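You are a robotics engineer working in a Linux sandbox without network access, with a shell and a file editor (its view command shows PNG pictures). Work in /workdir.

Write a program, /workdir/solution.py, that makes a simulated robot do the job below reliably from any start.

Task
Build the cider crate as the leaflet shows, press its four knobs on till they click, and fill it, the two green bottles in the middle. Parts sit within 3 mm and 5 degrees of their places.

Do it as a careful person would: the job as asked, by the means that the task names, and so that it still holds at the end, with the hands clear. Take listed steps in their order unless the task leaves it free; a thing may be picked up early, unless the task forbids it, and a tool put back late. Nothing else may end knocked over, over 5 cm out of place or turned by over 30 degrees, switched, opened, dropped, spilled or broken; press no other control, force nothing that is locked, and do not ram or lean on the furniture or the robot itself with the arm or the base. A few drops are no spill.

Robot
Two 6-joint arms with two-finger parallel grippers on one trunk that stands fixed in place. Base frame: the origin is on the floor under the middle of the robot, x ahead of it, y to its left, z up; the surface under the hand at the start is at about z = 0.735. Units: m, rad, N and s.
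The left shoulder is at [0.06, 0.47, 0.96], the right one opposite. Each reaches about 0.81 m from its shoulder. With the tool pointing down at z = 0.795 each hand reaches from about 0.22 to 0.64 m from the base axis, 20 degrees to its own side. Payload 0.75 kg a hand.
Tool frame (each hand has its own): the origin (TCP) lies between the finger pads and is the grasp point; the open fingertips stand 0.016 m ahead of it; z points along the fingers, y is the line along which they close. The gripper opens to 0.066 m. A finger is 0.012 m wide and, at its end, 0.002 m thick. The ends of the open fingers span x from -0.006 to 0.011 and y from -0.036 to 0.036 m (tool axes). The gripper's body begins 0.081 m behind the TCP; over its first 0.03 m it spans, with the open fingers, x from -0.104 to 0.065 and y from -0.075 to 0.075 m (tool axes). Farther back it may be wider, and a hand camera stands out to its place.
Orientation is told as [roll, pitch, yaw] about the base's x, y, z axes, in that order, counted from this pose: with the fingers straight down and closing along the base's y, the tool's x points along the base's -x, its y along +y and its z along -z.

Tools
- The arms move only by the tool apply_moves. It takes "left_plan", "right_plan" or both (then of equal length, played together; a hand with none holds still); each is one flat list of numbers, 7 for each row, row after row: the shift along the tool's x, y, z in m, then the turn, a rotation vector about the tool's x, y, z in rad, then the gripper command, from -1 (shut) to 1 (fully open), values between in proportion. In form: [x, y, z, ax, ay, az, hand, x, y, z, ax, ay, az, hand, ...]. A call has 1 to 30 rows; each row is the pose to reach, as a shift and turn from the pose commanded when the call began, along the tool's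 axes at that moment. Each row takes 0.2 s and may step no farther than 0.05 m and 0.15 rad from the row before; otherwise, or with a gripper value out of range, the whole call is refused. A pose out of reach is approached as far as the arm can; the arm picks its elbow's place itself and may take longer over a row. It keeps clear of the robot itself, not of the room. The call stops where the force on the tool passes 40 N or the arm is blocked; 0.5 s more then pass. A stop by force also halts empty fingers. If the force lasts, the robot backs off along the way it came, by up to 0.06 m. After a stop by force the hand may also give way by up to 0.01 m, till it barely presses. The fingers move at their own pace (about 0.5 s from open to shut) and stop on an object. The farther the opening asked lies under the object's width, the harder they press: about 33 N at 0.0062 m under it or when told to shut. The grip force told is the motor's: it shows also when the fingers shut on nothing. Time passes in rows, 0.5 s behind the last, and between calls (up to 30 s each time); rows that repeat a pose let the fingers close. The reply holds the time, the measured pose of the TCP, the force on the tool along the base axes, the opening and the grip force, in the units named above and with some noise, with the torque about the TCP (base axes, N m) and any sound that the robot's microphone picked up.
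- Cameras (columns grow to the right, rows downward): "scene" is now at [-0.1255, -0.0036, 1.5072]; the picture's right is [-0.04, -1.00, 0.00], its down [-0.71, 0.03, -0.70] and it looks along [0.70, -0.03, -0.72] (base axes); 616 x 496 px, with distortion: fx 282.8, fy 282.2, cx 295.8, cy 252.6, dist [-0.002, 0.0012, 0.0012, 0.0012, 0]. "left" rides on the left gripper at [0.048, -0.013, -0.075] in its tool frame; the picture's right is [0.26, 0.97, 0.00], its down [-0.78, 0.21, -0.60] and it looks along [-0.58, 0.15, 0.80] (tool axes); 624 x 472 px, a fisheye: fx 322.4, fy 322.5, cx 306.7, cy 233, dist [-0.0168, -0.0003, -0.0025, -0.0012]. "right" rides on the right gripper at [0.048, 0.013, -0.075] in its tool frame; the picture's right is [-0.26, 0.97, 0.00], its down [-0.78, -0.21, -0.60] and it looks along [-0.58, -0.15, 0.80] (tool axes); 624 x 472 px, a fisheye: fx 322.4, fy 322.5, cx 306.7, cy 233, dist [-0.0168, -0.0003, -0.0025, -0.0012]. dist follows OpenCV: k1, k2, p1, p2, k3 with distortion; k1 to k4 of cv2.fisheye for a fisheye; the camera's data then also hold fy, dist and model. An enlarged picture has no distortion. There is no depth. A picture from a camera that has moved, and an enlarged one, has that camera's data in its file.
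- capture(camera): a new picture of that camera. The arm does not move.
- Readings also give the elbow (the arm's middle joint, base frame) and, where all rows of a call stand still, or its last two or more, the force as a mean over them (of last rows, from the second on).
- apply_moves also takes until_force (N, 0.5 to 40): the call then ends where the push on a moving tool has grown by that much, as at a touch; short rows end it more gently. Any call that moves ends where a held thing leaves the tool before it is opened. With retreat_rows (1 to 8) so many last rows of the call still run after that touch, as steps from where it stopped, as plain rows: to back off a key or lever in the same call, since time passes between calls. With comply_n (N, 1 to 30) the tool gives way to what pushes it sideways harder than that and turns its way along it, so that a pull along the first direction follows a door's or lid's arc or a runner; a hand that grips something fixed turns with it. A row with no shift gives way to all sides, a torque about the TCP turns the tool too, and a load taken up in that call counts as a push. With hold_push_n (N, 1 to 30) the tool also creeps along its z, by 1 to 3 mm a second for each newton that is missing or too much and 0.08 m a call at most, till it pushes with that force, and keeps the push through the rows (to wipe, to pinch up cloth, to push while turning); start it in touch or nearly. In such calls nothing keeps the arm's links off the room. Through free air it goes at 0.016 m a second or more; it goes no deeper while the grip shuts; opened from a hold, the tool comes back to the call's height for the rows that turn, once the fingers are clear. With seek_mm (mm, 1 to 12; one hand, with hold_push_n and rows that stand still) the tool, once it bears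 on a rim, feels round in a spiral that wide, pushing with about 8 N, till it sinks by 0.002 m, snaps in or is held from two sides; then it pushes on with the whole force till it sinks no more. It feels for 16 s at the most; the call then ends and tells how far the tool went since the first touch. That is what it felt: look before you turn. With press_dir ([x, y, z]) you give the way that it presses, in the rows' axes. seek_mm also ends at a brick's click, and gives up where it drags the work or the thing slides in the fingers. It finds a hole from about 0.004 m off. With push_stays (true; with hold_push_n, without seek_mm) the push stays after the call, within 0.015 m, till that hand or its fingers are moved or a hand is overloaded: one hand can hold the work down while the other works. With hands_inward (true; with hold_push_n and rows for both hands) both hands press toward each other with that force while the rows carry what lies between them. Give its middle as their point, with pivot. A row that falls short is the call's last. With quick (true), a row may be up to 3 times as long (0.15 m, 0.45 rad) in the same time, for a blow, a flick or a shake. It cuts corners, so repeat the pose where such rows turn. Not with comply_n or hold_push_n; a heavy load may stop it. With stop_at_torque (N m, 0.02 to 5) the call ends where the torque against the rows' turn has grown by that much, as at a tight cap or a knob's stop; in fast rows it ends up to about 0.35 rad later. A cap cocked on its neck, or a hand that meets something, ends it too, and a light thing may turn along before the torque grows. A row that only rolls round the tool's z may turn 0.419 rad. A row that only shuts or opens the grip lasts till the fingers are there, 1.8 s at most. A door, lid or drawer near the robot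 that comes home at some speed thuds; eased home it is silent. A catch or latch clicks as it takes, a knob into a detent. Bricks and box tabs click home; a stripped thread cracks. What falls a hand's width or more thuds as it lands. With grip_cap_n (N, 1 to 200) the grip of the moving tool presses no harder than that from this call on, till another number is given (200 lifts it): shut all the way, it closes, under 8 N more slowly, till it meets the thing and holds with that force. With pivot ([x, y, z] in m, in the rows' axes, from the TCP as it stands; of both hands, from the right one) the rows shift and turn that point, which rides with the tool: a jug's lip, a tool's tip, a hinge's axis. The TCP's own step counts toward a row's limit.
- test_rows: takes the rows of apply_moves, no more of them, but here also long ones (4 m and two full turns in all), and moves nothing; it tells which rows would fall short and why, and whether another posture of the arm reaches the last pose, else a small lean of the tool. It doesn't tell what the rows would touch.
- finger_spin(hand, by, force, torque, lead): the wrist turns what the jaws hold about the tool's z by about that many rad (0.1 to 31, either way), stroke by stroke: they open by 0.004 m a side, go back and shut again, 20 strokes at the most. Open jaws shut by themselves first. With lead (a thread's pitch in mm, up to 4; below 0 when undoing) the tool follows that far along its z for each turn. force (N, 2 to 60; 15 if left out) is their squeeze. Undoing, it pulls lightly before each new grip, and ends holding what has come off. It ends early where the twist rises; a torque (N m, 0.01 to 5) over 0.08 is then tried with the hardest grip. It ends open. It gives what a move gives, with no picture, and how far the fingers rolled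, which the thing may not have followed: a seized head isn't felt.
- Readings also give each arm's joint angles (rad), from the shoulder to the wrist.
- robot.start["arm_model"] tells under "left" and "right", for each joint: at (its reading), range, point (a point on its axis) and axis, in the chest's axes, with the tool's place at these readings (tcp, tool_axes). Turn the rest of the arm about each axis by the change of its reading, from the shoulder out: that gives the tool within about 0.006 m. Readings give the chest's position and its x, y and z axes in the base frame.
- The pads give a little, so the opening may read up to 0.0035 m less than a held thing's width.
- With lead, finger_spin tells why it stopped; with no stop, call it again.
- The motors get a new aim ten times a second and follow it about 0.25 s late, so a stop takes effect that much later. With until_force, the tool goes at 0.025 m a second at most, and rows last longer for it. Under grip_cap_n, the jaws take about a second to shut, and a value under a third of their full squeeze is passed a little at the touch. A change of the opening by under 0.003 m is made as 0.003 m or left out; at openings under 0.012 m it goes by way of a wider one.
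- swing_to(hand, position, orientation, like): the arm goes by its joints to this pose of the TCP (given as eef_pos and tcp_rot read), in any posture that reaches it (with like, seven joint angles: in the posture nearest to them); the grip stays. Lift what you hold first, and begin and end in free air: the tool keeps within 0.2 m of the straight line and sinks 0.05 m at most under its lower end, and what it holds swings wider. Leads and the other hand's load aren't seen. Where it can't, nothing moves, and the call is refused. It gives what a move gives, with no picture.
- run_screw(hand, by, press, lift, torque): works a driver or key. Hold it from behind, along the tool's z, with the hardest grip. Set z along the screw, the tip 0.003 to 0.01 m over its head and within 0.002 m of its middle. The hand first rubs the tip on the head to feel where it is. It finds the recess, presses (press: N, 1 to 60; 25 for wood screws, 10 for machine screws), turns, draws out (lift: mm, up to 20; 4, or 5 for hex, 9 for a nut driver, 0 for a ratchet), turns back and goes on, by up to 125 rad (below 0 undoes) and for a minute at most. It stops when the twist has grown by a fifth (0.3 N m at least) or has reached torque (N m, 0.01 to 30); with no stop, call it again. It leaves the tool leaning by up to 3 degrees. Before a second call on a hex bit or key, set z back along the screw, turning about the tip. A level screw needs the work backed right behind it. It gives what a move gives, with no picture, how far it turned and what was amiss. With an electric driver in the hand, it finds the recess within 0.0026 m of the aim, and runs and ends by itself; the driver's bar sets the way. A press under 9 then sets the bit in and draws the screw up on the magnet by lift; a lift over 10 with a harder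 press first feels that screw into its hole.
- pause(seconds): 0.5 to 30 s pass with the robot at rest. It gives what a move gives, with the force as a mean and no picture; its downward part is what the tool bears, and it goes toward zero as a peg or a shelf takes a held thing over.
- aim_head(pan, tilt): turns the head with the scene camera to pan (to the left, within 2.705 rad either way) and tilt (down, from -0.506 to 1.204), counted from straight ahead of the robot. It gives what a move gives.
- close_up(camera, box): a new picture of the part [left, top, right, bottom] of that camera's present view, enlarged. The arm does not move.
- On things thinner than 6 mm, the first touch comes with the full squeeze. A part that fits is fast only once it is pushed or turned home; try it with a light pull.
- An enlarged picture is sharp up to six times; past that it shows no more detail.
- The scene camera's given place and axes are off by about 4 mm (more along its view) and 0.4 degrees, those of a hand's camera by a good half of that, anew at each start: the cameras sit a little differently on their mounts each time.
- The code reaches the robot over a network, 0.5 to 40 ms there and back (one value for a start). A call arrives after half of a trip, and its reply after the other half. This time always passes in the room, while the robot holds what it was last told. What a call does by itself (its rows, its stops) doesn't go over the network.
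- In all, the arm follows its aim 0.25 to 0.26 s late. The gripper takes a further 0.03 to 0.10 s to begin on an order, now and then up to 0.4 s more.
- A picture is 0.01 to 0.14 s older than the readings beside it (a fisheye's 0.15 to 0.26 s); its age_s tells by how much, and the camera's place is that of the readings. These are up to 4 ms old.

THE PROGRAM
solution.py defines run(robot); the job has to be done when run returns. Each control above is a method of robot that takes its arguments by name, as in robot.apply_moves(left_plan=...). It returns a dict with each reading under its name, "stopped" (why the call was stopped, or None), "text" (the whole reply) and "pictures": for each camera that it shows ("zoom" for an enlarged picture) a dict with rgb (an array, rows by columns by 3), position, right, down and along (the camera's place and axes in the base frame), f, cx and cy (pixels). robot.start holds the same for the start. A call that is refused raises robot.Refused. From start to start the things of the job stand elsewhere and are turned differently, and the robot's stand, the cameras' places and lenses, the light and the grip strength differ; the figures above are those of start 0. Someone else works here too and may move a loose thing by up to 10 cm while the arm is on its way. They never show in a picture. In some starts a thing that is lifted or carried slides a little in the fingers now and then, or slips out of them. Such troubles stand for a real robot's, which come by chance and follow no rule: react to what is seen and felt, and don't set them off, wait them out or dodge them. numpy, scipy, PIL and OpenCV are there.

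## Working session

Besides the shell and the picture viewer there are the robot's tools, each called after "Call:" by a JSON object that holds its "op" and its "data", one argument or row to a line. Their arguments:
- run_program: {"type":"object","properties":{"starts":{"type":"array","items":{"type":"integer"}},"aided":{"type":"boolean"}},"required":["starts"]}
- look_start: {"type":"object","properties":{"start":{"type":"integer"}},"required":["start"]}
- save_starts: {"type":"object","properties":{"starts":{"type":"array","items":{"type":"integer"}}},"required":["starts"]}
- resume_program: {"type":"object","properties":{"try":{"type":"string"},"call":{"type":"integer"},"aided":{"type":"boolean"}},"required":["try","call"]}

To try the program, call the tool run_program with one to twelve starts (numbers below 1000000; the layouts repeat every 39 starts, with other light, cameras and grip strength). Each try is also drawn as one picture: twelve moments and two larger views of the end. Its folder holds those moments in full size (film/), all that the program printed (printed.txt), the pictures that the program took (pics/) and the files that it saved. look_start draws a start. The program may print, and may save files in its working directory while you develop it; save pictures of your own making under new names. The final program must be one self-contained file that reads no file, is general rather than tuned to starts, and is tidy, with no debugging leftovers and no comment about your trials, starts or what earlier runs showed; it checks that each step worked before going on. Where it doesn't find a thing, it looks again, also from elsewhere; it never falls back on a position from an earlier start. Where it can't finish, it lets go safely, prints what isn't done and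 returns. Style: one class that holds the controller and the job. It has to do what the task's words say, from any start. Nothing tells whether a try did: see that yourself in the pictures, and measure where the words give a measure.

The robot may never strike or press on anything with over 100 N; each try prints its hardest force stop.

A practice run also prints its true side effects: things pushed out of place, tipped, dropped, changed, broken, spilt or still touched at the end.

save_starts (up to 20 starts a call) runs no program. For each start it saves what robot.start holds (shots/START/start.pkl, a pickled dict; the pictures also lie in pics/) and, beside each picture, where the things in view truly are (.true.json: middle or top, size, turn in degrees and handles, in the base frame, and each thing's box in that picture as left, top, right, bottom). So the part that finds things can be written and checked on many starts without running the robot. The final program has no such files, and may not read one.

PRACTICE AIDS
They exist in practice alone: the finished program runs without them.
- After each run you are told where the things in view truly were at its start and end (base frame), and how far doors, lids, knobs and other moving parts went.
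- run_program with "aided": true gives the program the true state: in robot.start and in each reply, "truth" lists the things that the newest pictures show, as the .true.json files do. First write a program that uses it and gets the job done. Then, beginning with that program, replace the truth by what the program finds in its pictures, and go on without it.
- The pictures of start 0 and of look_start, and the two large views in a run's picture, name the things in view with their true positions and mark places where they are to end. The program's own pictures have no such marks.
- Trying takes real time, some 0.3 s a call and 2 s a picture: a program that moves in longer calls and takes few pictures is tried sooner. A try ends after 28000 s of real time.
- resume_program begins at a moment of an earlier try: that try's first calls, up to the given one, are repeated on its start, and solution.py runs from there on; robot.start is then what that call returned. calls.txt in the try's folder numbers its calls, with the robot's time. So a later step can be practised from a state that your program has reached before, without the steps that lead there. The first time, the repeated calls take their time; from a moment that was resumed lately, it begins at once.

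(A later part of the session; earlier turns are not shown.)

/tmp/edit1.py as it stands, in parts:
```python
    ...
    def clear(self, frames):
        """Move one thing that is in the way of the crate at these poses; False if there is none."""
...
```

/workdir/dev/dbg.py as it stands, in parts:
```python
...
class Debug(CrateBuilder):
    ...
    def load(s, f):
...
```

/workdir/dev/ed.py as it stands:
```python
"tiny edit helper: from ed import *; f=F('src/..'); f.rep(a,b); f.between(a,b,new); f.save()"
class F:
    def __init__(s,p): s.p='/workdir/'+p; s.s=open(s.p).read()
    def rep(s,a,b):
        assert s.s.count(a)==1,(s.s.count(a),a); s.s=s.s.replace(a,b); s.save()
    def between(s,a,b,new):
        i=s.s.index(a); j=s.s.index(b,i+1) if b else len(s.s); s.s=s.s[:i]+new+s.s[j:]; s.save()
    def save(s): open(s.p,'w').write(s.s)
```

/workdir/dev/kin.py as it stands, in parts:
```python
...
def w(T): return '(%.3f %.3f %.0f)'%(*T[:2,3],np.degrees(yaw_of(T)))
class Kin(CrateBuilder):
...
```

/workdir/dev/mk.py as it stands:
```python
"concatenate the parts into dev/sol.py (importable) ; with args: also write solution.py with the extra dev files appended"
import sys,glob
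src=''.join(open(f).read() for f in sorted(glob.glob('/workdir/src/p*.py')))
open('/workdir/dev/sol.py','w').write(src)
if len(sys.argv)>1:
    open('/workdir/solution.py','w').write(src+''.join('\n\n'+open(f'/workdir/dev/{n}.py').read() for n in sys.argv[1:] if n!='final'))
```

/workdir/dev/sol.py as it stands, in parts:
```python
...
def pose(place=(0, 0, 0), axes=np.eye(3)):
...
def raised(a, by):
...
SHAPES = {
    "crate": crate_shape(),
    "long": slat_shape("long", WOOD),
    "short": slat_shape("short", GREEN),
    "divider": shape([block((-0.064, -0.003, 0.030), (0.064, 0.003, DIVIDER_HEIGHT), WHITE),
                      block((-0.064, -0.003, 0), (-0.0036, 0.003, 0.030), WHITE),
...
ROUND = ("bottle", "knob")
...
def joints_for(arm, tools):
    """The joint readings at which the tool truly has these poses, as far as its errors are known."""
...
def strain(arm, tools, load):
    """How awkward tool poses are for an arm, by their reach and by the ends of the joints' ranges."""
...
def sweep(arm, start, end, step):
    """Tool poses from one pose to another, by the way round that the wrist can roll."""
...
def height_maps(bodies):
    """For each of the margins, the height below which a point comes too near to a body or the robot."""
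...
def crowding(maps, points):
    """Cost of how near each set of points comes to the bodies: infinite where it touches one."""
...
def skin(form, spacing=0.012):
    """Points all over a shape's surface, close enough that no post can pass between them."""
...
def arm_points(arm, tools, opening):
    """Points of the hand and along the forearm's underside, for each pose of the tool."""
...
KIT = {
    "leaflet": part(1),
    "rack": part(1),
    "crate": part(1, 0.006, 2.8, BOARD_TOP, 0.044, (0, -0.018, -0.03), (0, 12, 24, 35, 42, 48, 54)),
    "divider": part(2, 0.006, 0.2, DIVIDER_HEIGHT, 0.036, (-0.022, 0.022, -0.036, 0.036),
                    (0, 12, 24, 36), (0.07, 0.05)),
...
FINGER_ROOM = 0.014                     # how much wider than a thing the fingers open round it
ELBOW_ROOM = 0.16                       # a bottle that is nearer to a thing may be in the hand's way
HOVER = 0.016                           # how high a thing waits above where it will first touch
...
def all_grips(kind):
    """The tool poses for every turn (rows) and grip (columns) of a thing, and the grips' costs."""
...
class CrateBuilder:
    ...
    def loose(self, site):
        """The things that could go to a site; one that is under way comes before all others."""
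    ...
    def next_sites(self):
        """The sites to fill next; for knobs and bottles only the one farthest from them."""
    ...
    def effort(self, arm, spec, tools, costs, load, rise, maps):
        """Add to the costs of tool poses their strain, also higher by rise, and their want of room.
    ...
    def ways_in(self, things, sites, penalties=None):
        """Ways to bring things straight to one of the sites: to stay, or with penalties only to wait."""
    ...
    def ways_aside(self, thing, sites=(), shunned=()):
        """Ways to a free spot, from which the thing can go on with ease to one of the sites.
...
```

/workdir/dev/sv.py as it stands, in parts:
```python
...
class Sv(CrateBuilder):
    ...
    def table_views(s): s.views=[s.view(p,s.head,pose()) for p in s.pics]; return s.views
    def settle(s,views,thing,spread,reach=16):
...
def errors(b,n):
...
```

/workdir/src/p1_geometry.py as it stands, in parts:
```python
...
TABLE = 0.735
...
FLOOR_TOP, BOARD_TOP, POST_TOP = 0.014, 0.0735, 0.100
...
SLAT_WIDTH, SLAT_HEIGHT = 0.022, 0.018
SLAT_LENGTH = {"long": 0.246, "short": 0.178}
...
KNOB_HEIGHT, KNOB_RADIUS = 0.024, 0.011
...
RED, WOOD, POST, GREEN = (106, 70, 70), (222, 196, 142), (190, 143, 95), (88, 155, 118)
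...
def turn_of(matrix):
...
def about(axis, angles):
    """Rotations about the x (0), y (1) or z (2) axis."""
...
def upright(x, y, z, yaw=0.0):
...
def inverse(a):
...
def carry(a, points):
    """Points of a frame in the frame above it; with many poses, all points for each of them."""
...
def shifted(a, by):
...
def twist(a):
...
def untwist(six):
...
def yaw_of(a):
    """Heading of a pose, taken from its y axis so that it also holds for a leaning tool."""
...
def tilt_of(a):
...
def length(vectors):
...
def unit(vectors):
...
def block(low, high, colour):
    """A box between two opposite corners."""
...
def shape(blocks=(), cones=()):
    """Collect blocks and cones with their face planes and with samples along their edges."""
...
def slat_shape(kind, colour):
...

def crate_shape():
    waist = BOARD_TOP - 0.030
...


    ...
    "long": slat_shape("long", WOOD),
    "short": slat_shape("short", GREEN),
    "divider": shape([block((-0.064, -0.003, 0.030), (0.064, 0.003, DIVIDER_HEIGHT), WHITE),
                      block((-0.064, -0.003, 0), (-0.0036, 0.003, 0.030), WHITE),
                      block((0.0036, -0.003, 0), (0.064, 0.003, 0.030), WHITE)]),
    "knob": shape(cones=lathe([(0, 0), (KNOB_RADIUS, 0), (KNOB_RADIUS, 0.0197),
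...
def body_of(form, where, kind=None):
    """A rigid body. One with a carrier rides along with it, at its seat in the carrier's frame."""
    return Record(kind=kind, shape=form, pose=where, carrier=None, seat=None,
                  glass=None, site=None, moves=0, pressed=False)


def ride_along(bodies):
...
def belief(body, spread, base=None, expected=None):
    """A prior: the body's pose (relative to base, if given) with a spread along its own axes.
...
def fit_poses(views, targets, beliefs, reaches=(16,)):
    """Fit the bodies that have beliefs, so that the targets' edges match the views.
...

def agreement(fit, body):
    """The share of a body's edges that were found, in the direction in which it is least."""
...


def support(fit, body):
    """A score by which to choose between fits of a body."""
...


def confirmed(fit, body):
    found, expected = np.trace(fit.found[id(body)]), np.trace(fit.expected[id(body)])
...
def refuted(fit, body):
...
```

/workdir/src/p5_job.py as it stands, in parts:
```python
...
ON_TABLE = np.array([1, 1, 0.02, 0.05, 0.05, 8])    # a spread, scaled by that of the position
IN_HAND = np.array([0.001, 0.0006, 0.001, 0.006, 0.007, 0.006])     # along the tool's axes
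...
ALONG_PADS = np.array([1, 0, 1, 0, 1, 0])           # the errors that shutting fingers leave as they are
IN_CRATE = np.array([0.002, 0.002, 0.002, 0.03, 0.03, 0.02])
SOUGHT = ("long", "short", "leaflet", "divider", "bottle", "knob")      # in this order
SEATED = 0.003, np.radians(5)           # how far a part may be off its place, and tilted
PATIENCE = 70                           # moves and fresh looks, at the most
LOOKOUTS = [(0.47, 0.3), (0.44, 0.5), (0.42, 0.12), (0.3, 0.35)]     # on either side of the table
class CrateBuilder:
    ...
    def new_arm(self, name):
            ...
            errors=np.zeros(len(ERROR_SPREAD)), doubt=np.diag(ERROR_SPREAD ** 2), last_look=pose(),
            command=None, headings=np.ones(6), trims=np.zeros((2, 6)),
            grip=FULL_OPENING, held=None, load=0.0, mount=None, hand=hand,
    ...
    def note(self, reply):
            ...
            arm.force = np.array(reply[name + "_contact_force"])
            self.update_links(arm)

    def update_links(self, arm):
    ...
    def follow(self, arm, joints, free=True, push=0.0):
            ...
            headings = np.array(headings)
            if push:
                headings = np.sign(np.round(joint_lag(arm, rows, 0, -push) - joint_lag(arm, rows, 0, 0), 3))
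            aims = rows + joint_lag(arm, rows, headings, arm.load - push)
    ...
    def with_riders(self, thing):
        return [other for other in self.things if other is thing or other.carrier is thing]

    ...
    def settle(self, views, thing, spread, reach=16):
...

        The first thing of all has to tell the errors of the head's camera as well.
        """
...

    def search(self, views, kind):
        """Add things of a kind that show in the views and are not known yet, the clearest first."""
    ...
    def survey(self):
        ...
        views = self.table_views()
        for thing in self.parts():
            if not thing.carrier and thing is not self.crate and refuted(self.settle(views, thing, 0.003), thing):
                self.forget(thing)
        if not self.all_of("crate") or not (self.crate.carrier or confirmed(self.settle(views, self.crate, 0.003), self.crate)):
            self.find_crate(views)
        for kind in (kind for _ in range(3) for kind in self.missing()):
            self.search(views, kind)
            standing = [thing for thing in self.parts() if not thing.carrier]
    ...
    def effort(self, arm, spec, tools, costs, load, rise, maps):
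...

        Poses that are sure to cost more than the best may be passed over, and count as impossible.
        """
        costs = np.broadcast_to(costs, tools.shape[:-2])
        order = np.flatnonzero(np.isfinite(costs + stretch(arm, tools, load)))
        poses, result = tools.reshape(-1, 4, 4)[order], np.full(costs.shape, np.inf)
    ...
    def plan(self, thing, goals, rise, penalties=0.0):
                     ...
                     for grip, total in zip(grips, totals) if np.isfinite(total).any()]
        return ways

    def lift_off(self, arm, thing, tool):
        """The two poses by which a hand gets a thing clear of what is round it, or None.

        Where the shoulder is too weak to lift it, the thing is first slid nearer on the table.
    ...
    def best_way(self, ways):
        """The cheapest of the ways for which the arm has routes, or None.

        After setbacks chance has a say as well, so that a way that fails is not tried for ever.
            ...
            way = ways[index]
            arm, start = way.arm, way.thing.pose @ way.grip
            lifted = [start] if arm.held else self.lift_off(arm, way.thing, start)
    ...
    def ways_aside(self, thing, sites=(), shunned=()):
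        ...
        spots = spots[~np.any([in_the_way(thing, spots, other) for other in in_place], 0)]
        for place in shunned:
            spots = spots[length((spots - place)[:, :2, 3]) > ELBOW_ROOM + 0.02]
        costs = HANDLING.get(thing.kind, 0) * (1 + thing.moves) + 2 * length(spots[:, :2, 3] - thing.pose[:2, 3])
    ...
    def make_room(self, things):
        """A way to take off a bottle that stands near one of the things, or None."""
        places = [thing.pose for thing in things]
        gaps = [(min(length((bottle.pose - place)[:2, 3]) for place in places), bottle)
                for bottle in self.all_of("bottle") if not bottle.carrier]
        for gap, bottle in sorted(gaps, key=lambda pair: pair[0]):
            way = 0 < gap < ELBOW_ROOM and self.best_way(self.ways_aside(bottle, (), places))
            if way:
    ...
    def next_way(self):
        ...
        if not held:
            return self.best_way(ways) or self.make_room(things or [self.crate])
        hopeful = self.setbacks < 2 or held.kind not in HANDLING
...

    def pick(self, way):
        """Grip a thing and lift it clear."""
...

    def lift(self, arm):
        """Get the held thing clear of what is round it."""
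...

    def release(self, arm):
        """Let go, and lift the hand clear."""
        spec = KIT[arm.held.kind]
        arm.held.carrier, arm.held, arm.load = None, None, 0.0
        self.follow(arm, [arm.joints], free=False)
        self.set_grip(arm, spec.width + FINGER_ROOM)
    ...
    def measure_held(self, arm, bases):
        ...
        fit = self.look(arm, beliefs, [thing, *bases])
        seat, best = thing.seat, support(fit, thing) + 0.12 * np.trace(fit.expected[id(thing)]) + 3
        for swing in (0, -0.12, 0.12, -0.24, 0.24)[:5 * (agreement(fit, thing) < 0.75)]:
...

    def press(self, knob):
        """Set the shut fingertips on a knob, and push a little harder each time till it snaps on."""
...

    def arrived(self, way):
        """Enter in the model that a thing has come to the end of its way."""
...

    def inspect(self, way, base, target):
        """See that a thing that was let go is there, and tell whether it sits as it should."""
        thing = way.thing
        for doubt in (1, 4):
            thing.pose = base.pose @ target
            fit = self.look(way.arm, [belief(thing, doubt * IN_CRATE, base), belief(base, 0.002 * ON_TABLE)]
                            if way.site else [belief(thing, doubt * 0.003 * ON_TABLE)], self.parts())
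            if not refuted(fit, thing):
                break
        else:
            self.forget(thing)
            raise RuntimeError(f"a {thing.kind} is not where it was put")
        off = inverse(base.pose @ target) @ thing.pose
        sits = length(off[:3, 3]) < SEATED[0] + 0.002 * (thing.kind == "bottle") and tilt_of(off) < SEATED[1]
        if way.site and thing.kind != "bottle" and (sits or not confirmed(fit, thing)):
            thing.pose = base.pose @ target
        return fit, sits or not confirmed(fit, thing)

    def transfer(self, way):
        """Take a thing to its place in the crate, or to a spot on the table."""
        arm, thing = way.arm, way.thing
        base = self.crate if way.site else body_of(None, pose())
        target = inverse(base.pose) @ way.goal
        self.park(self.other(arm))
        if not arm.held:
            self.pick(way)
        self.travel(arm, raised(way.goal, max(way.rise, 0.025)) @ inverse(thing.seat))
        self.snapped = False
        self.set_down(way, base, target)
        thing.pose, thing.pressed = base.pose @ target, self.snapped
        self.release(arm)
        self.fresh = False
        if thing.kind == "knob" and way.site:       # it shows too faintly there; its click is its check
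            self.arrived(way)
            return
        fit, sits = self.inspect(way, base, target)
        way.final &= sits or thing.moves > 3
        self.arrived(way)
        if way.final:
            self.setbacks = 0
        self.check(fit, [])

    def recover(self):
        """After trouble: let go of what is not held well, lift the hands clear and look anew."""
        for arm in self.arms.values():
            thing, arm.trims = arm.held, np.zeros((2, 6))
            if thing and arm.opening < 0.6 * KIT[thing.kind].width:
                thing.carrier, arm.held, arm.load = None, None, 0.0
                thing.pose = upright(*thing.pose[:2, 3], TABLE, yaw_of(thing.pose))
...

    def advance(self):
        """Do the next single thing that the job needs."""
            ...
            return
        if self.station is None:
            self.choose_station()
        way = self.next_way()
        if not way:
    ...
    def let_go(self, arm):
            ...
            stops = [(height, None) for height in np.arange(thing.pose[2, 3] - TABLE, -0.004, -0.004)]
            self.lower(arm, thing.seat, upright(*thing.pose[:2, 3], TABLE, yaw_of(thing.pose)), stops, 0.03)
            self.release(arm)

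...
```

```bash
cd /workdir && cat > dev/st.py <<'E'
"load a saved state into the offline planner"
import sys,pickle; sys.path[:0]=['/workdir/dev']
from kin import *
import sol
def state(run,n):
    b=Kin(int(run.split('start')[1])%39); vars(b).update({k:v for k,v in pickle.load(open(f'/workdir/runs/{run}/state_{n:04d}.pkl','rb')).items() if k not in('room','table')})
    for t in b.things: t.shape=SHAPES[t.glass or t.kind]
    for a in b.arms.values(): a.failures=getattr(a,'failures',[])
    return b
if __name__=='__main__':
    np.set_printoptions(precision=3,suppress=True,linewidth=200)
    for run,n in zip(sys.argv[1::2],sys.argv[2::2]):
        b=state(run,int(n)); sites=b.next_sites(); print(run,n,'crate',w(b.crate.pose),'station',w(b.station),[s.name for s in sites],[(a.name,a.errors[:6]) for a in b.arms.values()])
        for t in b.loose(sites[0]):
            print('  ',w(t.pose),'in',sorted('%s%.1f'%(x.arm.name[0],x.cost) for x in b.ways_in([t],sites))[:3],'aside',sorted('%s%.1f'%(x.arm.name[0],x.cost) for x in b.ways_aside(t,sites))[:3])
        g,c=all_grips(sites[0].kind)
        for s in sites:
            for a in b.arms.values():
                T=b.crate.pose@s.pose@g; H=raised(T,s.entries[0]+HOVER); print('  site',s.name,a.name,'strain %.1f'%(b.room[s.name]+strain(a,H,.2)+c).min(),'effort %.1f'%b.effort(a,KIT[s.kind],T,c,.2,s.entries[0]+HOVER,height_maps(b.things)).min())
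E
export OMP_NUM_THREADS=1; python dev/st.py 028_start41 257 028_start41 319 028_start76 336 028_start76 583
```

```text
028_start41 257 crate (0.446 -0.044 134) station (0.438 -0.052 135) [(1, -0.11, 0)] [('left', array([ 0.005,  0.003, -0.005, -0.036,  0.043, -0.053])), ('right', array([-0.009, -0.003,  0.003,  0.007, -0.047,  0.013]))]
   (0.544 0.117 -179) in [] aside []
   (0.596 0.268 -5) in [] aside []
   (0.532 0.356 -25) in [] aside []
  site (1, -0.11, 0) left strain inf effort inf
  site (1, -0.11, 0) right strain 2.5 effort inf
028_start41 319 crate (0.367 0.017 180) station (0.366 0.020 0) [(1, -0.11, 0)] [('left', array([ 0.004,  0.003,  0.005, -0.037,  0.035, -0.053])), ('right', array([-0.009, -0.003,  0.003,  0.007, -0.047,  0.013]))]
   (0.589 0.525 151) in [] aside []
   (0.596 0.268 -5) in [] aside []
   (0.532 0.356 -25) in [] aside []
  site (1, -0.11, 0) left strain inf effort inf
  site (1, -0.11, 0) right strain inf effort inf
028_start76 336 crate (0.364 -0.017 180) station (0.366 -0.016 0) [(1, -0.11, 0)] [('left', array([-0.026,  0.008, -0.011,  0.066,  0.01 , -0.015])), ('right', array([ 0.024,  0.009, -0.011, -0.1  ,  0.012, -0.044]))]
   (0.511 0.152 -177) in [] aside []
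   (0.690 0.258 -4) in [] aside []
   (0.583 -0.162 -61) in [] aside []
  site (1, -0.11, 0) left strain inf effort inf
  site (1, -0.11, 0) right strain 4.6 effort 4.6
028_start76 583 crate (0.335 -0.016 -90) station (0.333 -0.015 -90) [(3, 0.11, 0)] [('left', array([-0.027,  0.007, -0.008,  0.065,  0.011, -0.016])), ('right', array([ 0.025,  0.008, -0.01 , -0.1  ,  0.011, -0.043]))]
   (0.584 -0.162 -61) in [] aside []
  site (3, 0.11, 0) left strain inf effort inf
  site (3, 0.11, 0) right strain 0.5 effort 0.5
```

```bash
cd /workdir && for d in runs/019* runs/02[78]*; do awk -v d=${d#runs/} '/WAY/{w=$0} /TROUBLE.*not where it was.\)/{t=$0; want=1} /SURVEY/{ if(want) {print d, w; print "      ", $0}; want=0}' $d/log.txt; done | sed -E 's/ +/ /g; s/ tilt 0.0//g; s/ 0.7350//g; s/ yaw//g; s/head \[[^]]*\] //; s/(\.[0-9]{3})[0-9]/\1/g; s/cost [0-9.]+ lean [0-9]+//; s/gone \[\] //; s/missing \[\]//; s/\[[0-9]+ [0-9]+s\] SURVEY//; s/new \[\] //;s/\(.rack[^]]*//g' | paste - - | grep -v "^019_start[12]" | cut -c1-200
```

```text
027_start1 [59 115s] WAY left crate - RELAY  (0.503 0.019 -84.7) (0.366 0.002 -0.0)	  new [] gone [] moved [('crate', [-70.9, 15.6])] 
027_start16 [37 77s] WAY right long - RELAY  (0.402 0.087 -85.8) (0.540 -0.475 120.0)	  new [('long', '(0.389 0.625 -150.0)'), ] gone [] moved [] 
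027_start16 [434 674s] WAY left knob (5, 0.11, 0.076)  (0.258 0.004 0.820 0.2) (0.478 0.156 0.820 0.2)	  moved [('bottle', [-0.0, -5.1])] missing ['knob']
027_start34 [37 85s] WAY right long - RELAY  (0.444 0.054 -91.6) (0.390 -0.475 -90.0)	  new [] gone [] moved [('crate', [-3.5, 1.2])] 
027_start34 [302 472s] WAY left long (2, 0, 0.076)  (0.450 0.380 -94.6) (0.384 0.116 0.767 0.5)	  new [('long', '(0.368 -0.424 -59.9)')] moved [] 
027_start34 [482 731s] WAY left knob (5, 0.11, 0.076)  (0.278 -0.033 0.821 0.4) (0.497 0.120 0.821 0.4)	  moved [] missing ['knob']
027_start5 [593 858s] WAY right knob (5, 0.11, 0.076)  (0.443 -0.496 0.0) (0.478 0.063 0.821 -11.9)	  new [('bottle', '(0.436 -0.398 -0.0)')] moved [] 
028_start41 [37 80s] WAY right long - RELAY  (0.305 -0.005 -90.7) (0.515 -0.525 -120.0)	  new [('bottle', '(0.371 -0.448 -0.0)'), ] gone [] moved [] 
028_start41 [68 131s] WAY right crate - RELAY  (0.492 -0.046 88.5) (0.330 0.002 90.0)	  new [] gone [] moved [('crate', [85.1, -29.3])] 
028_start41 [420 689s] WAY left long (2, 0, 0.076)  (0.368 0.267 -94.4) (0.495 -0.068 0.767 -89.4)	  new [('bottle', '(0.596 -0.254 0.0)')] moved [('bottle', [2.4, 4.8])] 
028_start49 [219 324s] WAY right divider (0, 0.034, 0)  (0.338 -0.227 0.743 -179.8) (0.337 -0.013 0.748 -178.3)	  moved [] 
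028_start50 [209 334s] WAY left long (2, 0, 0.076)  (0.393 0.425 -92.1) (0.367 0.166 0.767 0.2)	  new [('long', '(0.292 0.357 -68.9)')] moved [] 
028_start55 [37 78s] WAY right long - RELAY  (0.401 0.086 -85.8) (0.540 -0.500 120.0)	  new [('long', '(0.391 0.626 -150.3)'), ] gone [] moved [] 
028_start57 [443 716s] WAY right long (4, 0, 0.076)  (0.315 0.048 -120.2) (0.416 -0.586 0.803 179.6)	  new [('bottle', '(0.450 -0.470 -0.0)')] moved [('bottle', [-8.2, 2.9])] 
028_start61 [392 591s] WAY left long (4, 0, 0.076)  (0.340 0.439 -82.1) (0.379 0.051 0.803 -1.1)	  new [('knob', '(0.307 -0.288 -0.0)')] moved [] 
028_start62 [40 82s] WAY left long - RELAY  (0.310 0.112 -95.5) (0.365 0.625 30.0)	  new [('long', '(0.601 0.610 -60.0)'), ] gone [] moved [] 
028_start62 [1049 1590s] WAY left bottle (6, -0.068, -0.034)  (0.267 0.215 -0.0) (0.322 0.054 0.748 -2.3)	  moved [] missing ['bottle']
028_start72 [154 252s] WAY left short (1, 0.11, 0)  (0.510 0.512 -72.1) (0.258 0.090 0.749 -90.1)	  new [('short', '(0.597 0.481 -72.2)')] moved [] 
028_start76 [216 319s] WAY right short (1, -0.11, 0)  (0.513 -0.101 119.5) (0.340 -0.126 0.749 -180.0)	  new [('short', '(0.583 -0.162 -60.9)')] moved [] 
028_start76 [229 349s] WAY right crate - RELAY  (0.340 -0.016 90.1) (0.366 -0.016 -0.0)	  moved [] 
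028_start76 [240 399s] WAY right crate - RELAY  (0.340 -0.016 90.1) (0.366 -0.016 -0.0)	  moved [] 
028_start76 [251 448s] WAY right crate - RELAY  (0.340 -0.016 90.1) (0.366 -0.016 -0.0)	  moved [] 
028_start76 [468 904s] WAY right long (2, 0, 0.076)  (0.441 -0.531 -111.4) (0.409 -0.016 0.767 -90.5)	  new [('long', '(0.441 -0.532 -111.5)')] moved [] 
028_start76 [479 924s] WAY right long (2, 0, 0.076)  (0.441 -0.532 -111.5) (0.408 -0.016 0.767 -90.2)	  new [('long', '(0.441 -0.531 -111.5)')] moved [] 
```

```bash
cd /workdir
ls runs/028_start76/table_*; cat > dev/t9.py <<'E'
import sys,glob; sys.path[:0]=['/workdir/dev']
from sv import *
def edge_shape(kind):
    h=SLAT_LENGTH[kind]/2; return shape([block((-h,-.009,0),(h,.009,.022),WOOD if kind=='long' else GREEN)])
E={k:edge_shape(k) for k in SLAT_LENGTH}
for f in sys.argv[1:]:
    b=Sv(f); views=b.table_views(); out=[]
    for t in b.things:
        if t.kind in E and not t.carrier:
            t.shape=SHAPES[t.kind]; P=t.pose; r=b.settle(views,t,.004); t.pose=P; t.shape=E[t.kind]; q=b.settle(views,t,.004); t.shape=SHAPES[t.kind]; t.pose=P
            sh=lambda r:np.trace(r.found[id(t)])/np.trace(r.expected[id(t)])
            out.append('%s %.2f/%.2f'%(t.kind[0],sh(r),sh(q))+(w(P) if sh(q)>sh(r)-.1 else ''))
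    print(f[-22:],' '.join(out),flush=True)
E
export OMP_NUM_THREADS=1; python dev/t9.py runs/028_start76/table_0{417,434,479,490,505,591}.pkl $(for s in 41 43 49 57 62; do ls runs/028_start$s/table_* | sed -n 2p; done)
```

```text
runs/028_start76/table_0007.pkl
runs/028_start76/table_0229.pkl
runs/028_start76/table_0240.pkl
runs/028_start76/table_0251.pkl
runs/028_start76/table_0262.pkl
runs/028_start76/table_0343.pkl
runs/028_start76/table_0417.pkl
runs/028_start76/table_0434.pkl
runs/028_start76/table_0479.pkl
runs/028_start76/table_0490.pkl
runs/028_start76/table_0505.pkl
runs/028_start76/table_0520.pkl
runs/028_start76/table_0591.pkl
runs/028_start76/table_0596.pkl
runs/028_start76/table_0601.pkl
runs/028_start76/table_0606.pkl
runs/028_start76/table_0611.pkl
runs/028_start76/table_0616.pkl
start76/table_0417.pkl l 0.99/0.65 l 0.58/1.00(0.436 -0.525 -120) l 0.99/0.66 l 1.00/0.65 s 1.00/0.68 s 1.00/0.83
start76/table_0434.pkl l 0.99/0.65 l 0.58/1.00(0.441 -0.524 -111) l 0.99/0.66 l 0.99/0.65 s 0.99/0.67 s 1.00/0.83
start76/table_0479.pkl l 0.99/0.64 l 0.99/0.66 s 0.99/0.67 s 1.00/0.84
start76/table_0490.pkl l 0.99/0.66 l 0.99/0.66 s 0.99/0.68 s 1.00/0.85
start76/table_0505.pkl l 0.99/0.65 l 0.99/0.67 s 1.00/0.70 s 1.00/0.85
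start76/table_0591.pkl l 0.99/0.67 s 1.00/0.85 l 0.57/1.00(0.439 -0.530 -112)
start41/table_0068.pkl l 0.99/0.66 l 0.93/0.64 l 0.98/0.66 l 1.00/0.65 s 0.99/0.58 s 1.00/0.66 s 0.99/0.85 s 1.00/0.67
start43/table_0518.pkl 
start49/table_0191.pkl l 1.00/0.65 l 0.99/0.65 l 0.99/0.64 l 1.00/0.64 s 0.99/0.80 s 0.99/0.76 s 0.99/0.85 s 1.00/0.86
start57/table_0478.pkl 
start62/table_0058.pkl l 0.99/0.66 l 0.99/0.66 s 0.98/0.76 s 1.00/0.82 s 1.00/0.67 s 1.00/0.86
```

```bash
cd /workdir && python - <<'E'
import sys; sys.path.insert(0,'/workdir/dev')
from ed import *
f=F('src/p1_geometry.py')
f.rep('''    "short": slat_shape("short", GREEN),
''','''    "short": slat_shape("short", GREEN),
    "long on edge": slat_on_edge("long", WOOD),
    "short on edge": slat_on_edge("short", GREEN),
''')
f.rep('''def crate_shape():''','''def slat_on_edge(kind, colour):
    half, width = SLAT_LENGTH[kind] / 2, SLAT_HEIGHT / 2
    return shape([block((-half, -width, 0), (half, width, SLAT_WIDTH), colour)])


def crate_shape():''')
f.rep('''glass=None, site=None, moves=0, pressed=False)''','''glass=None, on_edge=False, site=None, moves=0, pressed=False)''')
f.rep('''def agreement(fit, body):''','''def refit(fit, views, group, starts, beliefs):
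    """Fit the first body of a group anew from each start, and keep a pose that shows clearly better.

    beliefs is called at each start for the priors. Returns the fit that goes with the pose kept.
    """
    def support(result):
        return np.trace(result.found[id(body)] - 0.4 * result.expected[id(body)])

    body = group[0]
    best, place = support(fit) + 0.12 * np.trace(fit.expected[id(body)]) + 3, body.pose
    for body.pose in starts if agreement(fit, body) < 0.75 else ():
        ride_along(group[1:])
        other = fit_poses(views, group, beliefs(), (30, 12))
        if support(other) > best:
            fit, best, place = other, support(other), body.pose
    body.pose = place
    return fit


def agreement(fit, body):''')
f.between('''def support(fit, body):''','''def confirmed(fit, body):''','')

f=F('src/p5_job.py')
f.between('''IN_CRATE = ''','''SOUGHT = ''','''RESTING = np.array([0.002, 0.002, 0.0006, 0.003, 0.003, 0.03])      # along a part's own axes
ASKEW = np.array([0.008, 0.008, 0.008, 0.1, 0.1, 0.1])
TIPS = pose((0.006, 0, 0.016))          # where the shut fingers touch things, in the tool frame
''')
f.rep('''SEATED = 0.003, np.radians(5)           # how far a part may be off its place, and tilted''','''SEATED = 0.003, np.radians(5)           # how far a part may be off its place, and turned''')
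f.rep('''            command=None, headings=np.ones(6), trims=np.zeros((2, 6)),''','''            command=None, headings=np.ones(6), trims=np.zeros((2, 6)), failures=[],''')
f.rep('''            if push:
                headings''','''            if push and len(joints) == 1:
                headings''')
f.rep('''        return [other for other in self.things if other is thing or other.carrier is thing]''','''        return [thing] + [other for other in self.things if other.carrier is thing]''')
f.between('''        The first thing of all has to tell''','''    def search(self''','''        The first thing of all has to tell the errors of the head's camera as well. A slat that
        fits badly is also tried on its other side.
        """
        group = self.with_riders(thing)
        ride_along(group[1:])
        beliefs = [belief(thing, spread * ON_TABLE)] + [self.head_belief] * (len(self.things) == 1)
        fit = fit_poses(views, group, beliefs, (reach,))
        if thing.kind in SLAT_LENGTH and agreement(fit, thing) < 0.75:
            before = thing.shape, thing.on_edge, thing.pose
            thing.shape, thing.on_edge = SHAPES[thing.kind + " on edge" * (not thing.on_edge)], not thing.on_edge
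            other = fit_poses(views, group, beliefs, (reach,))
            if agreement(other, thing) > max(agreement(fit, thing) + 0.15, 0.6):
                return other
            thing.shape, thing.on_edge, thing.pose = before
        return fit

''')
f.rep('''        Poses that are sure to cost more than the best may be passed over, and count as impossible.
        """
        costs = np.broadcast_to(costs, tools.shape[:-2])
''','''        Poses like those at which the arm has had setbacks cost more. Those that are sure to cost
        more than the best may be passed over, and count as impossible.
        """
        costs = np.broadcast_to(costs, tools.shape[:-2])
        for failure in arm.failures:
            costs = costs + 1.5 * np.exp(-(((tools - failure)[..., :2, :] * (3, 3, 3, 30)) ** 2).sum((-1, -2)))
''')
f.between('''        """The cheapest of the ways for which the arm has routes, or None.
''','''            arm, start = way.arm''','''        """The cheapest of the ways for which the arm has routes, or None."""
        for way in sorted(ways, key=lambda way: way.cost)[:12]:
''')
f.rep('''            return self.best_way(ways) or self.make_room(things or [self.crate])''','''            return self.best_way(ways) or self.make_room(things) or self.make_room([self.crate])''')
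f.rep('''        gaps = [(min(length((bottle.pose - place)[:2, 3]) for place in places), bottle)''','''        gaps = [(min((length((bottle.pose - place)[:2, 3]) for place in places), default=0), bottle)''')
f.rep('''            way = 0 < gap < ELBOW_ROOM and''','''            way = 0 < gap < ELBOW_ROOM + things[0].shape.high[1] and''')
f.rep('''            spots = spots[length((spots - place)[:, :2, 3]) > ELBOW_ROOM + 0.02]''','''            spots = spots[length((spots - other.pose)[:, :2, 3]) > ELBOW_ROOM + other.shape.high[1] + 0.02]''')
f.rep('''        for place in shunned:''','''        for other in shunned:''')
f.between('''        places = [thing.pose for thing in things]
        gaps''','''            if way:
                return way
        return None

    def next_way''','''        gaps = [(length((bottle.pose - thing.pose)[:2, 3]) - thing.shape.high[1], bottle)
                for bottle, thing in product(self.all_of("bottle"), things) if not bottle.carrier and bottle is not thing]
        for gap, bottle in sorted(gaps, key=lambda pair: pair[0]):
            way = gap < ELBOW_ROOM and self.best_way(self.ways_aside(bottle, (), self.others(bottle, things)))
''')
f.rep('''self.ways_aside(bottle, (), self.others(bottle, things))''','''self.ways_aside(bottle, (), things)''')
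f.between('''    def pick(self, way):''','''    def lift(self, arm):''','''    def grasp(self, way):
        """Come down round a thing from right above it, and grip it."""
        arm, thing, spec = way.arm, way.thing, way.spec
        arm.grip, pads = spec.width + FINGER_ROOM, pose((0, 0, 0.008))
        stops = [(spec.top - spec.grip + 0.008, 0.004), (0.007, 0.0025), (0.0, 0.002)]
        if self.lower(arm, pads, thing.pose @ way.grip @ pads, stops, 0.03) > 0.005:
            raise RuntimeError(f"the fingers did not get down round a {thing.kind}")
        self.set_grip(arm, 0.0)
        if not -0.0035 < arm.opening - spec.width < 0.003:
            if thing is not self.crate and self.setbacks > 1:
                self.forget(thing)
            raise RuntimeError(f"the fingers closed to {arm.opening:.4f} m on a {thing.kind}")
        off = twist(inverse(thing.pose @ way.grip) @ arm.hand.pose) * ALONG_PADS
        thing.carrier, thing.seat, thing.site = arm.hand, inverse(way.grip @ untwist(off)), None
        arm.held, arm.load = thing, self.weight(thing)

    def pick(self, way):
        """Go to a thing, measure it, grip it and lift it clear."""
        arm, thing, spec = way.arm, way.thing, way.spec
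        arm.grip = spec.width + 2 * FINGER_ROOM
        self.travel(arm, raised(thing.pose @ way.grip, spec.top - spec.grip + 0.03))
        if thing.carrier is self.crate:
            beliefs = [belief(thing, RESTING, self.crate), belief(self.crate, 0.002 * ON_TABLE)]
            self.check(self.look(arm, beliefs, self.with_riders(self.crate)), [self.crate])
        else:
            self.check(self.look(arm, [belief(thing, 0.003 * ON_TABLE)]), [thing])
        self.grasp(way)
        self.lift(arm)

''')
f.between('''        seat, best = thing.seat, support''','''        self.update_links(arm)
        self.check(fit, bases)''','''        hand = arm.hand.pose
        refit(fit, fit.views, self.with_riders(thing),
              [hand @ pose(axes=about(1, swing)) @ thing.seat for swing in (0, -0.12, 0.12, -0.24, 0.24)],
              lambda: [belief(arm.hand, 0.01 * IN_HAND), belief(arm.hand, SLIDING, thing)])
        thing.seat = inverse(hand) @ thing.pose
''')
f.between('''    def press(self, knob):''','''    def arrived(self, way):''','''    def touch(self, thing, spots):
        """Set the shut fingertips of the better placed hand on one of some spots of a thing."""
        (grips, costs), base, options = all_grips("bottle"), thing.carrier or thing, []
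        tools = pose(carry(thing.pose, spots)[:, None, None], grips[..., :3, :3]) @ inverse(TIPS)
        maps = height_maps(self.things if thing is self.crate else self.others(thing))
        for arm in self.arms.values():
            turning = length((tools - arm.hand.pose)[..., :3, :].reshape(*tools.shape[:-2], -1))
            totals = self.effort(arm, KIT["knob"], raised(tools, 0.002), 2 * costs + 0.5 * turning, 0.0, 0.03, maps)
            options.append((totals.min(), arm, tools.reshape(-1, 4, 4)[totals.argmin()]))
        cost, arm, tool = min(options, key=lambda option: option[0])
        if not np.isfinite(cost):
            raise RuntimeError(f"a {thing.kind} cannot be reached")
        spot = inverse(base.pose) @ tool @ TIPS
        self.park(self.other(arm))
        arm.grip = KIT["knob"].width + FINGER_ROOM
        self.travel(arm, raised(tool, 0.022))
        self.check(self.look(arm, [belief(base, 0.002 * ON_TABLE)], [base]), [base])
        arm.grip, self.snapped, self.fresh = 0.0, False, False
        self.lower(arm, TIPS, base.pose @ spot, [(0.011, 0.003), (0.006, 0.0015), (0.0, None)], 0.01)
        return arm

    def press(self, knob):
        """Push a knob with the fingertips, a little harder each time, till it snaps on."""
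        arm = self.touch(knob, [(0, 0, KNOB_HEIGHT)])
        joints, start = arm.joints, arm.hand.pose
        with suppress(RuntimeError):
            for push in (8, 13, 18, 22, 26, 30, 34, 38)[:5 + self.setbacks]:
                if not self.snapped and length((arm.hand.pose - start)[:3, 3]) < 0.009:
                    self.follow(arm, [joints], free=False, push=push)
        sunk = (start - arm.hand.pose)[2, 3]
        self.move(arm, raised(start, 0.025))
        knob.pressed = self.snapped
        if not knob.pressed:
            if sunk > 0.008 and self.setbacks > 1:
                self.forget(knob)
            raise RuntimeError("a knob does not click")
        self.succeed()

    def drag(self, thing):
        """Draw a thing nearer under the fingertips; a slat on its edge is drawn across, to roll it over."""
        x, y, z = thing.shape.high
        arm = self.touch(thing, list(product((-0.06, 0, 0.06), (-0.078, 0.078), [FLOOR_TOP])) if thing is self.crate else
                         [(share * x, 0, z) for share in ((0, -0.4, 0.4) if thing.on_edge else (-0.7, 0.7))])
        inward = unit((arm.shoulder - arm.hand.pose[:3, 3]) * (1, 1, 0))
        shifts = np.outer((-0.03, 0.03), thing.pose[:3, 1]) if thing.on_edge else 0.06 * about(2, (0, -0.6, 0.6)) @ inward
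        maps, points = height_maps(self.others(thing)), carry(thing.pose, skin(thing.shape))
        ends = shifted(arm.hand.pose, shifts)
        costs = (crowding(maps, points + shifts[:, None]).clip(0, 5) + strain(arm, ends, 0.0).clip(0, 20) +
                 crowding(maps, arm_points(arm, raised(ends, 0.002), 0.0)).clip(0, 20))
        self.follow(arm, [arm.joints], free=False, push=DRAG_PUSH)
        self.follow(arm, joints_for(arm, sweep(arm, arm.hand.pose, ends[costs.argmin()], 0.005)), free=False, push=DRAG_PUSH)
        self.move(arm, raised(arm.hand.pose, 0.025))
        self.survey()
        self.station = None

''')
f.rep('''PATIENCE = ''','''DRAG_PUSH = 6
PATIENCE = ''')
f.between('''    def inspect(self, way''','''    def recover(self):''','''    def inspect(self, way, base, target):
        """See that a thing that was let go is there, and tell its error as a share of what is allowed."""
        thing = way.thing
        beliefs = ([belief(thing, RESTING, base), belief(base, 0.002 * ON_TABLE)] if way.site else
                   [belief(thing, 0.003 * ON_TABLE)])
        fit = self.look(way.arm, beliefs, self.with_riders(self.crate) + [thing] if way.site else [thing])
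        own = refit(fit, fit.views, self.with_riders(thing), raised(thing.pose, np.array((0, 0.012, 0.024))),
                    lambda: [belief(thing, ASKEW)])
        if refuted(own, thing):
            if thing is not self.crate:
                self.forget(thing)
            raise RuntimeError(f"a {thing.kind} is not where it was put")
        off = inverse(base.pose @ target) @ thing.pose
        angle = tilt_of(off) if thing.kind in ROUND else length(turn_of(off))
        return max(length(off[:3, 3]) / SEATED[0], angle / SEATED[1]) * confirmed(own, thing)

    def straighten(self, way, target):
        """Grip a part in the crate once more, and set it right in its place."""
        self.grasp(way)
        stops = [(0.003, 0.001), (-0.002, None)]
        self.lower(way.arm, way.thing.seat, self.crate.pose @ target, stops, way.thing.shape.high[0])
        self.release(way.arm, self.crate.pose @ target)

    def transfer(self, way):
        """Take a thing to its place in the crate, or to a spot on the table."""
        arm, thing = way.arm, way.thing
        base = self.crate if way.site else body_of(None, pose())
        target = inverse(base.pose) @ way.goal
        self.park(self.other(arm))
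        if not arm.held:
            self.pick(way)
        self.travel(arm, raised(way.goal, max(way.rise, 0.025)) @ inverse(thing.seat))
        self.snapped = False
        self.set_down(way, base, target)
        self.release(arm, base.pose @ target)
        thing.pressed = self.snapped and thing.kind == "knob"
        if thing.kind != "knob" or not way.site:        # on its post, a knob's click is its check
            error = self.inspect(way, base, target)
            for _ in range(2):
                if way.final and error > 0.75:
                    self.straighten(way, target)
                    error = self.inspect(way, base, target)
            way.final &= error < 1.3 or thing.moves > 3
        self.arrived(way)
        if way.final:
            self.succeed()

    def succeed(self):
        self.setbacks = 0
        for arm in self.arms.values():
            arm.failures = []

''')
f.rep('''    def release(self, arm):
        """Let go, and lift the hand clear."""
        spec = KIT[arm.held.kind]
        arm.held.carrier, arm.held, arm.load = None, None, 0.0
''','''    def release(self, arm, place):
        """Let go of the held thing at a place, and lift the hand clear."""
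        spec, self.fresh = KIT[arm.held.kind], False
        arm.held.pose, arm.held.carrier, arm.held, arm.load = place, None, None, 0.0
''')
f.rep('''            self.lower(arm, thing.seat, upright(*thing.pose[:2, 3], TABLE, yaw_of(thing.pose)), stops, 0.03)
            self.release(arm)''','''            place = upright(*thing.pose[:2, 3], TABLE, yaw_of(thing.pose))
            self.lower(arm, thing.seat, place, stops, 0.03)
            self.release(arm, place)''')
f.rep('''            thing, arm.trims = arm.held, np.zeros((2, 6))
''','''            thing, arm.trims = arm.held, np.zeros((2, 6))
            arm.failures.append(arm.hand.pose)
''')
f.rep('''        if self.station is None:
            self.choose_station()
''','''        for thing in self.parts():
            if thing.on_edge or self.out_of_reach(thing):
                self.drag(thing)
                return
        if self.station is None:
            self.choose_station()
''')
f.rep('''    def advance(self):''','''    def out_of_reach(self, thing):
        """Whether the crate or a slat lies where no hand can grip it."""
        if thing.carrier or thing.kind not in ("crate", *SLAT_LENGTH):
            return False
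        grips, costs = all_grips(thing.kind)
        return min(strain(arm, thing.pose @ grips, 0.0).min() for arm in self.arms.values()) > 3.5

    def advance(self):''')
E
python dev/mk.py; grep -n "RESTING\|IN_CRATE" src/p5_job.py | head -20
```

```text
9:RESTING = np.array([0.002, 0.002, 0.0006, 0.003, 0.003, 0.03])      # along a part's own axes
684:            beliefs = [belief(thing, RESTING, self.crate), belief(self.crate, 0.002 * ON_TABLE)]
804:        beliefs = ([belief(thing, RESTING, base), belief(base, 0.002 * ON_TABLE)] if way.site else
```

```bash
cd /workdir; ls; wc -l src/*.py; ls dev; ls runs | tail -30
```

```text
dev
lay
mont.py
pics
runs
shots
solution.py
src
start0
sv
v
   596 src/p1_geometry.py
   115 src/p2_finding.py
   250 src/p3_arms.py
   134 src/p4_kit.py
   954 src/p5_job.py
  2049 total
__pycache__
b1.py
base.py
c1.py
dbg.py
e1.py
e2.py
e3.py
e4.py
ed.py
ed1.py
ev.py
ev2.py
ev3.py
f1.py
f2.py
f3.py
k2.py
kall
kin.py
lay.py
lg
m1.py
m2.py
m3.py
mk.py
mklay.py
old_p4.py
plot.py
relook.py
sol.py
src_bak_1
src_bak_2
src_bak_3
src_bak_4
st.py
sv.py
t1.py
t2.py
t3.py
t4.py
t5.py
t6.py
t7.py
t8.py
t9.py
top.py
tq.py
tr.py
u1.py
u2.py
u3.py
u4.py
u5.py
u6.py
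viz.py
x1.py
x2.py
x3.py
x4.py
x5.py
x6.py
x7.py
x8.py
025_start28
025_start29
026_start30
026_start31
026_start32
026_start33
026_start34
026_start35
026_start36
026_start37
026_start38
027_start1
027_start16
027_start34
027_start5
028_start41
028_start43
028_start49
028_start50
028_start55
028_start57
028_start61
028_start62
028_start66
028_start72
028_start73
028_start76
029_start0
029_start1
030_start34
```

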